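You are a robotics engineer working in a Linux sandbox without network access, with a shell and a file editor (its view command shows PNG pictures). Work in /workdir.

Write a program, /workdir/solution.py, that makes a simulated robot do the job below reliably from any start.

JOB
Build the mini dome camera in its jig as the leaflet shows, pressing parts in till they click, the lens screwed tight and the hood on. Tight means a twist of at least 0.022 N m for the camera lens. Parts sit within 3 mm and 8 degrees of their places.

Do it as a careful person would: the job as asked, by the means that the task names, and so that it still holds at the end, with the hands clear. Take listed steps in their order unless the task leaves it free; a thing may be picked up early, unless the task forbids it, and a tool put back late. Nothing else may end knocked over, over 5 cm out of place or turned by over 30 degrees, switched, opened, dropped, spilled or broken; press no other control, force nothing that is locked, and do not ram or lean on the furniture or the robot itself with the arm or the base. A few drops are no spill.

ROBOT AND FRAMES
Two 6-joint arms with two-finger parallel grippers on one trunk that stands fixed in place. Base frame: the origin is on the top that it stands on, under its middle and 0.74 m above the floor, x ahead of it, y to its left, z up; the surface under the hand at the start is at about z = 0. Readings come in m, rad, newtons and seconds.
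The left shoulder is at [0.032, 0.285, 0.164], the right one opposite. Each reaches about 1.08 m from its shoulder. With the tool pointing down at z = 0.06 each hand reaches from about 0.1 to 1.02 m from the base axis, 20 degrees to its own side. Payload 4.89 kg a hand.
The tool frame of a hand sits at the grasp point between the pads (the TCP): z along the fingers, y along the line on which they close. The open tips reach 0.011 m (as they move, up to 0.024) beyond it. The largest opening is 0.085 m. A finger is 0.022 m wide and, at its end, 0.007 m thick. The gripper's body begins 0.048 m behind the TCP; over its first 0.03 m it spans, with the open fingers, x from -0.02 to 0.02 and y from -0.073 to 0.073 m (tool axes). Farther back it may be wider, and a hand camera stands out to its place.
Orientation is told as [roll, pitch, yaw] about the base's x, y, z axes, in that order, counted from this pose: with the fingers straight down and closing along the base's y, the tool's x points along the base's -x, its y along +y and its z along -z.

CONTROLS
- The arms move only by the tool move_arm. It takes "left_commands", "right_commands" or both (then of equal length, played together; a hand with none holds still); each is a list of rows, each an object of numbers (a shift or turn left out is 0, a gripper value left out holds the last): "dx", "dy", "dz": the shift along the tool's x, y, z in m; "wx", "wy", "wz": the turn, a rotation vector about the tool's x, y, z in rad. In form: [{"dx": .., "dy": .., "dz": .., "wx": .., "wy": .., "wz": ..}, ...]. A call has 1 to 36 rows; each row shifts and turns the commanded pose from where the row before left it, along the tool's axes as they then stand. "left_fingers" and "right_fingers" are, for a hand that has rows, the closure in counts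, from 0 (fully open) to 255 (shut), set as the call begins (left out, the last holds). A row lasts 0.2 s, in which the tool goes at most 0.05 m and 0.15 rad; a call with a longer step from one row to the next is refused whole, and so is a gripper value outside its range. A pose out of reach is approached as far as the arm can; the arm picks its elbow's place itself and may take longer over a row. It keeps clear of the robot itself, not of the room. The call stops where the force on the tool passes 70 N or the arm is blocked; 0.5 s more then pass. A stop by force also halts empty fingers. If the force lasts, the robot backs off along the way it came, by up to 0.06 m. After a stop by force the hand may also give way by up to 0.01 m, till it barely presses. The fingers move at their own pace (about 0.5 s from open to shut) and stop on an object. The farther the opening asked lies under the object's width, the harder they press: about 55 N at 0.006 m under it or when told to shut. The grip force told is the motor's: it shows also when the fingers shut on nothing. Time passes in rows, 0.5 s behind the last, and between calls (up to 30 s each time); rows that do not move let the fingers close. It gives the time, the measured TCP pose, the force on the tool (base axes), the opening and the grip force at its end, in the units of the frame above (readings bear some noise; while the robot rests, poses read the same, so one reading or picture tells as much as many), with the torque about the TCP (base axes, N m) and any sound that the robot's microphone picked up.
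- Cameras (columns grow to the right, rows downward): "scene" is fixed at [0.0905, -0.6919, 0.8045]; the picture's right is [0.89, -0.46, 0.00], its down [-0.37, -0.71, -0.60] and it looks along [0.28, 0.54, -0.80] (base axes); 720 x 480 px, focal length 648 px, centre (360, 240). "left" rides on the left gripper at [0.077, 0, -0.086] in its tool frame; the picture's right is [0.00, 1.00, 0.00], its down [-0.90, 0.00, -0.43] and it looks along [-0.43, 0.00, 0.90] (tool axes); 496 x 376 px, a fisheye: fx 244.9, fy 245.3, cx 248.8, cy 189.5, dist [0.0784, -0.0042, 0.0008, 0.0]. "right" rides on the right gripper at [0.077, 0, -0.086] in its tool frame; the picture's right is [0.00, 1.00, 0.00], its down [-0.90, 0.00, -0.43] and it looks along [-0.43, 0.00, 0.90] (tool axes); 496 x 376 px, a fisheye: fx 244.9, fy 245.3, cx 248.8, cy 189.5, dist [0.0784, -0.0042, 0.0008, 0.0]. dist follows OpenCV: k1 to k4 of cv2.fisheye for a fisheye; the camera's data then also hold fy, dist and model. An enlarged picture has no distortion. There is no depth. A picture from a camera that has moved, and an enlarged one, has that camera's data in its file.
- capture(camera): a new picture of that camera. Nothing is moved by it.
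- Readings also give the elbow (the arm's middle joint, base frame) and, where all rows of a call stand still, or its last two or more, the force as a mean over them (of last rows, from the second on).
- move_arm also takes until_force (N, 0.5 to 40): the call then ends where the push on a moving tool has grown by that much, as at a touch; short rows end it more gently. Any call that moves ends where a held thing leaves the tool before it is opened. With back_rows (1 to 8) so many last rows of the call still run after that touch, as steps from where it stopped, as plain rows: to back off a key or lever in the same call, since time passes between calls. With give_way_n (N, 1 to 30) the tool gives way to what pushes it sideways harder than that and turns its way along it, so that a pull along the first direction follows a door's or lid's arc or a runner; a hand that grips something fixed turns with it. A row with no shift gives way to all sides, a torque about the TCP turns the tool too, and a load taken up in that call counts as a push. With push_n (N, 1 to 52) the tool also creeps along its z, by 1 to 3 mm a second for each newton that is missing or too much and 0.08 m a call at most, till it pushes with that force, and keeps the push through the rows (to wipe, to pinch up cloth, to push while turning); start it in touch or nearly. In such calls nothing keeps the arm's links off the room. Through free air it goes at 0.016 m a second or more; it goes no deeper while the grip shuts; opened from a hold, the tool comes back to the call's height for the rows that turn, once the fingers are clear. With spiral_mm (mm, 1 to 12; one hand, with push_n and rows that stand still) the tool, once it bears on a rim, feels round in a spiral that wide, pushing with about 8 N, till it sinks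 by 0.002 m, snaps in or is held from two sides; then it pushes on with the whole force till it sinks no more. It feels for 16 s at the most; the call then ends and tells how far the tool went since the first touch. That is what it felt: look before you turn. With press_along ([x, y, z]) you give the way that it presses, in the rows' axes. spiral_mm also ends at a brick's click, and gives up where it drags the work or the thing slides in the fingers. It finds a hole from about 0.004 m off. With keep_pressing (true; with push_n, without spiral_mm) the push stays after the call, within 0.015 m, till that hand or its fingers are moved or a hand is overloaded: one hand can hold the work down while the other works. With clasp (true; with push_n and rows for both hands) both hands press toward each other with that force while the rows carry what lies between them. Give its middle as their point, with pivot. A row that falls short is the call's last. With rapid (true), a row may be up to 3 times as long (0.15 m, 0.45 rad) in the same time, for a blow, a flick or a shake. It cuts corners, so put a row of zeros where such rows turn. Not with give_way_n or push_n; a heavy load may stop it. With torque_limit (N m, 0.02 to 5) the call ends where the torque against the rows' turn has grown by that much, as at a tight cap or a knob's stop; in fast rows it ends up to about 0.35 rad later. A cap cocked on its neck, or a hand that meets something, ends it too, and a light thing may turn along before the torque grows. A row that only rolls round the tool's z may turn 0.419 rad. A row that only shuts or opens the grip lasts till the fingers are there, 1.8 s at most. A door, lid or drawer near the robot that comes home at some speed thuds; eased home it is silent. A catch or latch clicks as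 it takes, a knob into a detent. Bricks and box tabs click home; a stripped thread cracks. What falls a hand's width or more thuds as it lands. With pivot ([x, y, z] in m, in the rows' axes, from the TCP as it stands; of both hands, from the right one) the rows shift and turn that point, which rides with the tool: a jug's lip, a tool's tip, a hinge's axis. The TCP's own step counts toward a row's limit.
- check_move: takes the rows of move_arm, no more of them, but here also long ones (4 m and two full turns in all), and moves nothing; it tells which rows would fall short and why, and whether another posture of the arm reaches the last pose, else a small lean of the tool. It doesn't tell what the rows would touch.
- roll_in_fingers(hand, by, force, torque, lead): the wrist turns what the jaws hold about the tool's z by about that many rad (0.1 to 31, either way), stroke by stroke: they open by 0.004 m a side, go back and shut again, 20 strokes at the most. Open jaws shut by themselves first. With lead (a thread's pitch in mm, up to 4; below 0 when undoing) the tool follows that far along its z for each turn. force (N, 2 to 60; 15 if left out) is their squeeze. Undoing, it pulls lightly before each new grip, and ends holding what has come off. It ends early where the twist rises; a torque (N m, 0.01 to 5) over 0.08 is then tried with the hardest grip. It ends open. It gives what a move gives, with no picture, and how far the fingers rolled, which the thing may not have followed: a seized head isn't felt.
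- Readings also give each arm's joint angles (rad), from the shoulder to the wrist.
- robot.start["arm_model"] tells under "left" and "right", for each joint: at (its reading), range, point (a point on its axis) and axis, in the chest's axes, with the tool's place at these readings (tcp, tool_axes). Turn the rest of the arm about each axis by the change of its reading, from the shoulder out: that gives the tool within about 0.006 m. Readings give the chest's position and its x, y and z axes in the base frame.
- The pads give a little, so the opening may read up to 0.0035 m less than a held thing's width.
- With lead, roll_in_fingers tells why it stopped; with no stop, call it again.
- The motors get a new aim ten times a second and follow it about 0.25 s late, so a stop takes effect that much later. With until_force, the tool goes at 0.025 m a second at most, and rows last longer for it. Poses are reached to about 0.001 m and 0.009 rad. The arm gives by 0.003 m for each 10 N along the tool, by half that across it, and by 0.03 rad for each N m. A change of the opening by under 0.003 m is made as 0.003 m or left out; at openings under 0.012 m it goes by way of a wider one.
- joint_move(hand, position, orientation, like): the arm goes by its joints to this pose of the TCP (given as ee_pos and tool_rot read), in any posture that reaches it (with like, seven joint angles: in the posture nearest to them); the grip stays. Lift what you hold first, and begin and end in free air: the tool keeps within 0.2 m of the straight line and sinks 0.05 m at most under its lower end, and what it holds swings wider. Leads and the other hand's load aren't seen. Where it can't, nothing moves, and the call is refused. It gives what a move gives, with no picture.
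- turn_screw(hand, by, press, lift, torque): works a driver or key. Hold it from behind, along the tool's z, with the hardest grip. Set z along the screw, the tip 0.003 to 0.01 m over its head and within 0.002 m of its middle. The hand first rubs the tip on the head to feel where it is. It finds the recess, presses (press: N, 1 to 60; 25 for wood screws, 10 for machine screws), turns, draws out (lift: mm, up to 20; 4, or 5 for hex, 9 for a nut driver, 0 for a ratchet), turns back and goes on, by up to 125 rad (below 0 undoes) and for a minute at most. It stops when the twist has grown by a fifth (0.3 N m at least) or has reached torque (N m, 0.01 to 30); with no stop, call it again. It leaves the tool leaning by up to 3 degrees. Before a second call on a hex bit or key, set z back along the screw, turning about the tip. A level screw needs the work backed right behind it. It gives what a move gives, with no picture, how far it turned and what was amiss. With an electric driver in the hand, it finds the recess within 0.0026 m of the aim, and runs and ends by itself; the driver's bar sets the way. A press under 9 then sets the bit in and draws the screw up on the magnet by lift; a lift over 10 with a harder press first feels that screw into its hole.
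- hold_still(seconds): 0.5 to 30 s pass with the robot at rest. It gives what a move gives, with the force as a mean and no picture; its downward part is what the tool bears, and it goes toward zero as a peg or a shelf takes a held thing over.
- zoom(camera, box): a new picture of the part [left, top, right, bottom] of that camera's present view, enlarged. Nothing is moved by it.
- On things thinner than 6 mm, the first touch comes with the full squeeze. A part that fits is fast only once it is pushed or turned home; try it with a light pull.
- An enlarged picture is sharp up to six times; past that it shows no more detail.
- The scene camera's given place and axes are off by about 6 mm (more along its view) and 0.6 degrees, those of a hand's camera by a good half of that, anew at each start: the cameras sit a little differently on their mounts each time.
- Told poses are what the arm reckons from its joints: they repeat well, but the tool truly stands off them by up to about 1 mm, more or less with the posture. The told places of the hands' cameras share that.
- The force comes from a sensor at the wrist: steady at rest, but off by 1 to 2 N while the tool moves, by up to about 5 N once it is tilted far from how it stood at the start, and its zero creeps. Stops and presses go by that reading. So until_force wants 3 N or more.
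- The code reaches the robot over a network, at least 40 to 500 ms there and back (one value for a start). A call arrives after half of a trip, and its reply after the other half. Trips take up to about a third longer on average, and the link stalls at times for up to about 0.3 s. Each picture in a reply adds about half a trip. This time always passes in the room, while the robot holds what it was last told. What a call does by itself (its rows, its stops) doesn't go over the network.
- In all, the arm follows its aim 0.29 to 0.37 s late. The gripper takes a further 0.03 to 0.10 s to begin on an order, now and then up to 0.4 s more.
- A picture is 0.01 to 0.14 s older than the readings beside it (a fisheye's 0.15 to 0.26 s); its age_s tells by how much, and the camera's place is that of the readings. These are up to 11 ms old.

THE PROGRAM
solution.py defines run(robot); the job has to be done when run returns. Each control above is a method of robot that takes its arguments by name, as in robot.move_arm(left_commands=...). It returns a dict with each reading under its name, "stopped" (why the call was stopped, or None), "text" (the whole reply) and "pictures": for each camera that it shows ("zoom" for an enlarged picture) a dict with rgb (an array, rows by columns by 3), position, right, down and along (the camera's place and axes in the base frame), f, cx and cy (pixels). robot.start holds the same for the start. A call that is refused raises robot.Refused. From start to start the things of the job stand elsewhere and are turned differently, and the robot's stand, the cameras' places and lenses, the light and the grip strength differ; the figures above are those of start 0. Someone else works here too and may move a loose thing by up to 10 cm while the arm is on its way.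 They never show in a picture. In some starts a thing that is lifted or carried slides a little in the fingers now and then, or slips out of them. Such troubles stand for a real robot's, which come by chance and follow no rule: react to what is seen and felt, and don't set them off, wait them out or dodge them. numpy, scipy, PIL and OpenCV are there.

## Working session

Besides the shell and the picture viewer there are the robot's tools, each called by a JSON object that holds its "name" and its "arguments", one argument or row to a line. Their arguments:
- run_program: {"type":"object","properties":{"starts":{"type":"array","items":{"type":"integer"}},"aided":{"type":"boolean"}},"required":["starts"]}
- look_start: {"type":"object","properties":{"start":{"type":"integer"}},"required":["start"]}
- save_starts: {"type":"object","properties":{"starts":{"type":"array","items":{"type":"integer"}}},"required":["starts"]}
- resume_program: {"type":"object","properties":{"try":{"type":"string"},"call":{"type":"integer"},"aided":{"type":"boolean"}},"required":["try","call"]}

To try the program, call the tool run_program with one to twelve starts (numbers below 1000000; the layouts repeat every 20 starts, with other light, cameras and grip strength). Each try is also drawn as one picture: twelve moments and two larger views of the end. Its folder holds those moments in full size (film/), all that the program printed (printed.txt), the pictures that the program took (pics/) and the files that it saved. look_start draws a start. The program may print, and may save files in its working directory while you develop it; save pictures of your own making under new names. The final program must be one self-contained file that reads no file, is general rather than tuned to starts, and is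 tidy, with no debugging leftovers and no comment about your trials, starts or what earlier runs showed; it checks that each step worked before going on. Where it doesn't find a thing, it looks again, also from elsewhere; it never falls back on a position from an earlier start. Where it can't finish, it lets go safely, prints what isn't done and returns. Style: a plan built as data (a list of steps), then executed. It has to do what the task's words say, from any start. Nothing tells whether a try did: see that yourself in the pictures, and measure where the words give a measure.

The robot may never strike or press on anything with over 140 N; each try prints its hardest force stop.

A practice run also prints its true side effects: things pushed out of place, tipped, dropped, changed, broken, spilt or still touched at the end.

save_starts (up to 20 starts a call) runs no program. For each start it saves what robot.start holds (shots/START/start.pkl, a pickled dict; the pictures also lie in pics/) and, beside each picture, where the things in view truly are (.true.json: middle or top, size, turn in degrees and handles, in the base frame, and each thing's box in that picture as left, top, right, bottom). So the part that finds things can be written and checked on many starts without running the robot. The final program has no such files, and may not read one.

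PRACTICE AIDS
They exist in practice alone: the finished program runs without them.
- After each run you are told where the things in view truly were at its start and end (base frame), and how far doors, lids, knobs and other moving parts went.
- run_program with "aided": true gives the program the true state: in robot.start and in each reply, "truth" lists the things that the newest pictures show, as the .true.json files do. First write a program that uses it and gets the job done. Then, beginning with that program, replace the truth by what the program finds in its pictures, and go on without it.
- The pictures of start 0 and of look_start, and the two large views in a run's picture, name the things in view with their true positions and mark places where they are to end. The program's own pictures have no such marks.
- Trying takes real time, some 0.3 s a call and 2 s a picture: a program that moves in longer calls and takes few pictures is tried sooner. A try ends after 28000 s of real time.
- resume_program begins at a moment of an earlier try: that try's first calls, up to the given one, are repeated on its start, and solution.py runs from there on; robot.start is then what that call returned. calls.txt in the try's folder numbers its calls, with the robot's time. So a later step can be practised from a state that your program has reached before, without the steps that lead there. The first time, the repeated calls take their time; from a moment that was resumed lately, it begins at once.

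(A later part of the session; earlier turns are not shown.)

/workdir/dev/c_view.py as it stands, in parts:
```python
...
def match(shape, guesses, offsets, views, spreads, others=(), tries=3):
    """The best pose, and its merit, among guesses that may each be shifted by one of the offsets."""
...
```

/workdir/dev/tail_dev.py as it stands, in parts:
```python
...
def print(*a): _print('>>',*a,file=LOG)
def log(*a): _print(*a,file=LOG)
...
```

{"name": "run_program", "arguments": {
  "starts": [205,203,201],
  "aided": true
}}

```text
start 205: the program ran to its end; ended at 1294 s after 636 calls; force stops 2, the hardest at 104 N; side effects: none; picture: runs/026_start205/film.png
truly, at the start (base frame, m): sealing ring middle [0.42, 0.215, 0.018], turned -90.0 degrees; infrared lamp ring middle [0.4, -0.25, 0.021], turned -90.0 degrees; dome liner middle [0.326, -0.35, 0.022], turned -78.0 degrees; round circuit board middle [0.42, 0.08, 0.025], turned -70.0 degrees; power module middle [0.52, 0.259, 0.003], turned -166.0 degrees; speaker middle [0.291, 0.076, 0.015], turned 6.0 degrees; microphone middle [0.313, 0.243, 0.012], turned -172.0 degrees; pan ring middle [0.305, -0.195, 0.024], turned -75.0 degrees; camera eyeball middle [0.484, -0.314, 0.022], turned 70.0 degrees; image sensor middle [0.49, -0.258, 0.017], turned -53.0 degrees; camera lens middle [0.493, 0.003, 0.016], turned 93.0 degrees; mini dome hood middle [0.446, -0.091, 0.047], turned 66.0 degrees; dome leaflet middle [0.629, -0.04, 0.133], turned -91.0 degrees; dome kit board middle [0.355, -0.07, 0.011], turned -90.0 degrees; mini dome base middle [0.302, -0.07, 0.024], turned -90.0 degrees; teal t-shirt middle [0.371, 0.614, 0.046], its own corners (two of the hem, then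 the upper outer ends) [[0.414, 0.712, 0.002], [0.395, 0.68, 0.001], [0.331, 0.71, 0.031], [0.346, 0.71, 0.004]], the middle of its top edge [0.35, 0.555, 0.079], 12% lying open
truly, at the end (base frame, m): sealing ring middle [0.296, -0.069, 0.02], turned -99.0 degrees; infrared lamp ring middle [0.392, -0.011, 0.011], turned -42.0 degrees; dome liner middle [0.326, -0.35, 0.022], turned -78.0 degrees; round circuit board middle [0.295, -0.07, 0.029], turned -88.0 degrees; power module middle [0.297, -0.104, 0.032], turned 92.0 degrees; speaker middle [0.294, -0.037, 0.03], turned 1.0 degrees; microphone middle [0.318, -0.045, 0.031], turned 166.0 degrees; pan ring middle [0.295, -0.07, 0.05], turned -88.0 degrees; camera eyeball middle [0.295, -0.07, 0.055], turned 92.0 degrees; image sensor middle [0.295, -0.07, 0.072], turned -87.0 degrees; camera lens middle [0.493, 0.003, 0.016], turned 93.0 degrees; mini dome hood middle [0.446, -0.091, 0.047], turned 66.0 degrees
Setback: the circuit board hasn't clicked. Setback: the power module doesn't lie in its seat. Setback: the fingers didn't get round the image sensor. Setback: the fingers didn't get round the lamp ring. Setback: no grip on the lamp ring is free. Setback: no grip on the lamp ring is free. Setback: the fingers didn't get round the lamp ring. Setback: the fingers didn't get round the lamp ring. Setback: no grip on the lamp ring is free. Setback: the fingers didn't get round the lamp ring. Setback: the lamp ring slipped out of the fingers. Not done: lamp ring, lens, liner, hood fitted 8

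start 203: the program ran to its end; ended at 11138 s after 7221 calls; force stops 2, the hardest at 118 N; side effects: none; picture: runs/026_start203/film.png
truly, at the start (base frame, m): sealing ring middle [0.37, 0.163, 0.028], turned -90.0 degrees; infrared lamp ring middle [0.35, -0.3, 0.021], turned -90.0 degrees; dome liner middle [0.293, -0.424, 0.022], turned 116.0 degrees; round circuit board middle [0.388, 0.081, 0.023], turned -157.0 degrees; power module middle [0.253, -0.023, 0.011], turned 106.0 degrees; speaker middle [0.25, 0.105, 0.015], turned -121.0 degrees; microphone middle [0.262, 0.011, 0.012], turned 73.0 degrees; pan ring middle [0.275, -0.246, 0.024], turned -116.0 degrees; camera eyeball middle [0.402, -0.417, 0.022], turned -31.0 degrees; image sensor middle [0.444, -0.197, 0.017], turned -67.0 degrees; camera lens middle [0.402, -0.249, 0.016], turned 37.0 degrees; mini dome hood middle [0.39, -0.12, 0.047], turned -90.0 degrees; dome leaflet middle [0.57, -0.12, 0.133], turned -90.0 degrees; dome kit board middle [0.305, -0.12, 0.011], turned -90.0 degrees; mini dome base middle [0.252, -0.12, 0.024], turned -90.0 degrees
truly, at the end (base frame, m): sealing ring middle [0.245, -0.12, 0.02], turned -112.0 degrees; infrared lamp ring middle [0.245, -0.121, 0.072], turned 115.0 degrees; dome liner middle [0.293, -0.424, 0.022], turned 116.0 degrees; round circuit board middle [0.245, -0.121, 0.029], turned -81.0 degrees; power module middle [0.25, -0.154, 0.032], turned 99.0 degrees; speaker middle [0.24, -0.088, 0.03], turned -142.0 degrees; microphone middle [0.265, -0.094, 0.031], turned 177.0 degrees; pan ring middle [0.245, -0.121, 0.05], turned 56.0 degrees; camera eyeball middle [0.245, -0.121, 0.055], turned -125.0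 degrees; image sensor middle [0.245, -0.12, 0.072], turned 54.0 degrees; camera lens middle [0.245, -0.12, 0.082], turned -136.0 degrees; mini dome hood middle [0.39, -0.12, 0.047], turned -90.0 degrees
Setback: the sealing ring slipped out of the fingers. Setback: the lamp ring slipped out of the fingers. Setback: no grip on the lamp ring is free. Setback: the fingers didn't get round the lamp ring. Setback: the fingers didn't get round the lamp ring. Setback: the fingers didn't get round the lamp ring. Setback: no grip on the lamp ring is free. Setback: the lens doesn't get tight. Setback: the lens doesn't get tight. Setback: the lens doesn't get tight. Setback: the lens doesn't get tight. Setback: the lens doesn't get tight. Setback: the lens doesn't get tight. Setback: the lens doesn't get tight. Setback: the lens doesn't get tight. Not done: lens, liner, hood fitted 10

start 201: the program ran to its end; ended at 1070 s after 507 calls; force stops 0; side effects: none; picture: runs/026_start201/film.png
truly, at the start (base frame, m): sealing ring middle [0.37, 0.265, 0.018], turned -90.0 degrees; infrared lamp ring middle [0.35, -0.2, 0.021], turned -90.0 degrees; dome liner middle [0.426, -0.344, 0.022], turned 57.0 degrees; round circuit board middle [0.407, 0.095, 0.021], turned 7.0 degrees; power module middle [0.463, 0.239, 0.009], turned 3.0 degrees; speaker middle [0.295, -0.176, 0.015], turned 162.0 degrees; microphone middle [0.295, 0.177, 0.012], turned -137.0 degrees; pan ring middle [0.434, -0.255, 0.024], turned 179.0 degrees; camera eyeball middle [0.264, -0.287, 0.022], turned 36.0 degrees; image sensor middle [0.377, -0.142, 0.017], turned 90.0 degrees; camera lens middle [0.438, -0.099, 0.016], turned 81.0 degrees; mini dome hood middle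 [0.39, -0.02, 0.047], turned -90.0 degrees; dome leaflet middle [0.57, -0.02, 0.133], turned -90.0 degrees; teal t-shirt middle [0.321, 0.664, 0.046], its own corners (two of the hem, then the upper outer ends) [[0.364, 0.762, 0.002], [0.345, 0.73, 0.001], [0.281, 0.76, 0.031], [0.296, 0.76, 0.004]], the middle of its top edge [0.3, 0.605, 0.079], 12% lying open; dome kit board middle [0.305, -0.02, 0.011], turned -90.0 degrees; mini dome base middle [0.252, -0.02, 0.024], turned -90.0 degrees
truly, at the end (base frame, m): sealing ring middle [0.246, -0.019, 0.02], turned -98.0 degrees; infrared lamp ring middle [0.35, -0.2, 0.021], turned -90.0 degrees; dome liner middle [0.426, -0.344, 0.022], turned 57.0 degrees; round circuit board middle [0.245, -0.019, 0.029], turned -92.0 degrees; power module middle [0.463, 0.239, 0.009], turned 3.0 degrees; speaker middle [0.246, 0.014, 0.03], turned 159.0 degrees; microphone middle [0.269, 0.003, 0.031], turned -162.0 degrees; pan ring middle [0.434, -0.255, 0.024], turned 179.0 degrees; camera eyeball middle [0.264, -0.287, 0.022], turned 36.0 degrees; image sensor middle [0.377, -0.142, 0.017], turned 90.0 degrees; camera lens middle [0.438, -0.099, 0.016], turned 81.0 degrees; mini dome hood middle [0.39, -0.02, 0.047], turned -90.0 degrees
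Setback: the power module is nowhere to be seen. Setback: the power module is nowhere to be seen. Setback: the power module is nowhere to be seen. Setback: the power module is nowhere to be seen. Setback: the power module is nowhere to be seen. Setback: the power module is nowhere to be seen. Setback: the power module is nowhere to be seen. Setback: the power module is nowhere to be seen. Not done: power module, pan ring, eyeball, image sensor, lamp ring, lens, liner, hood fitted 4
```

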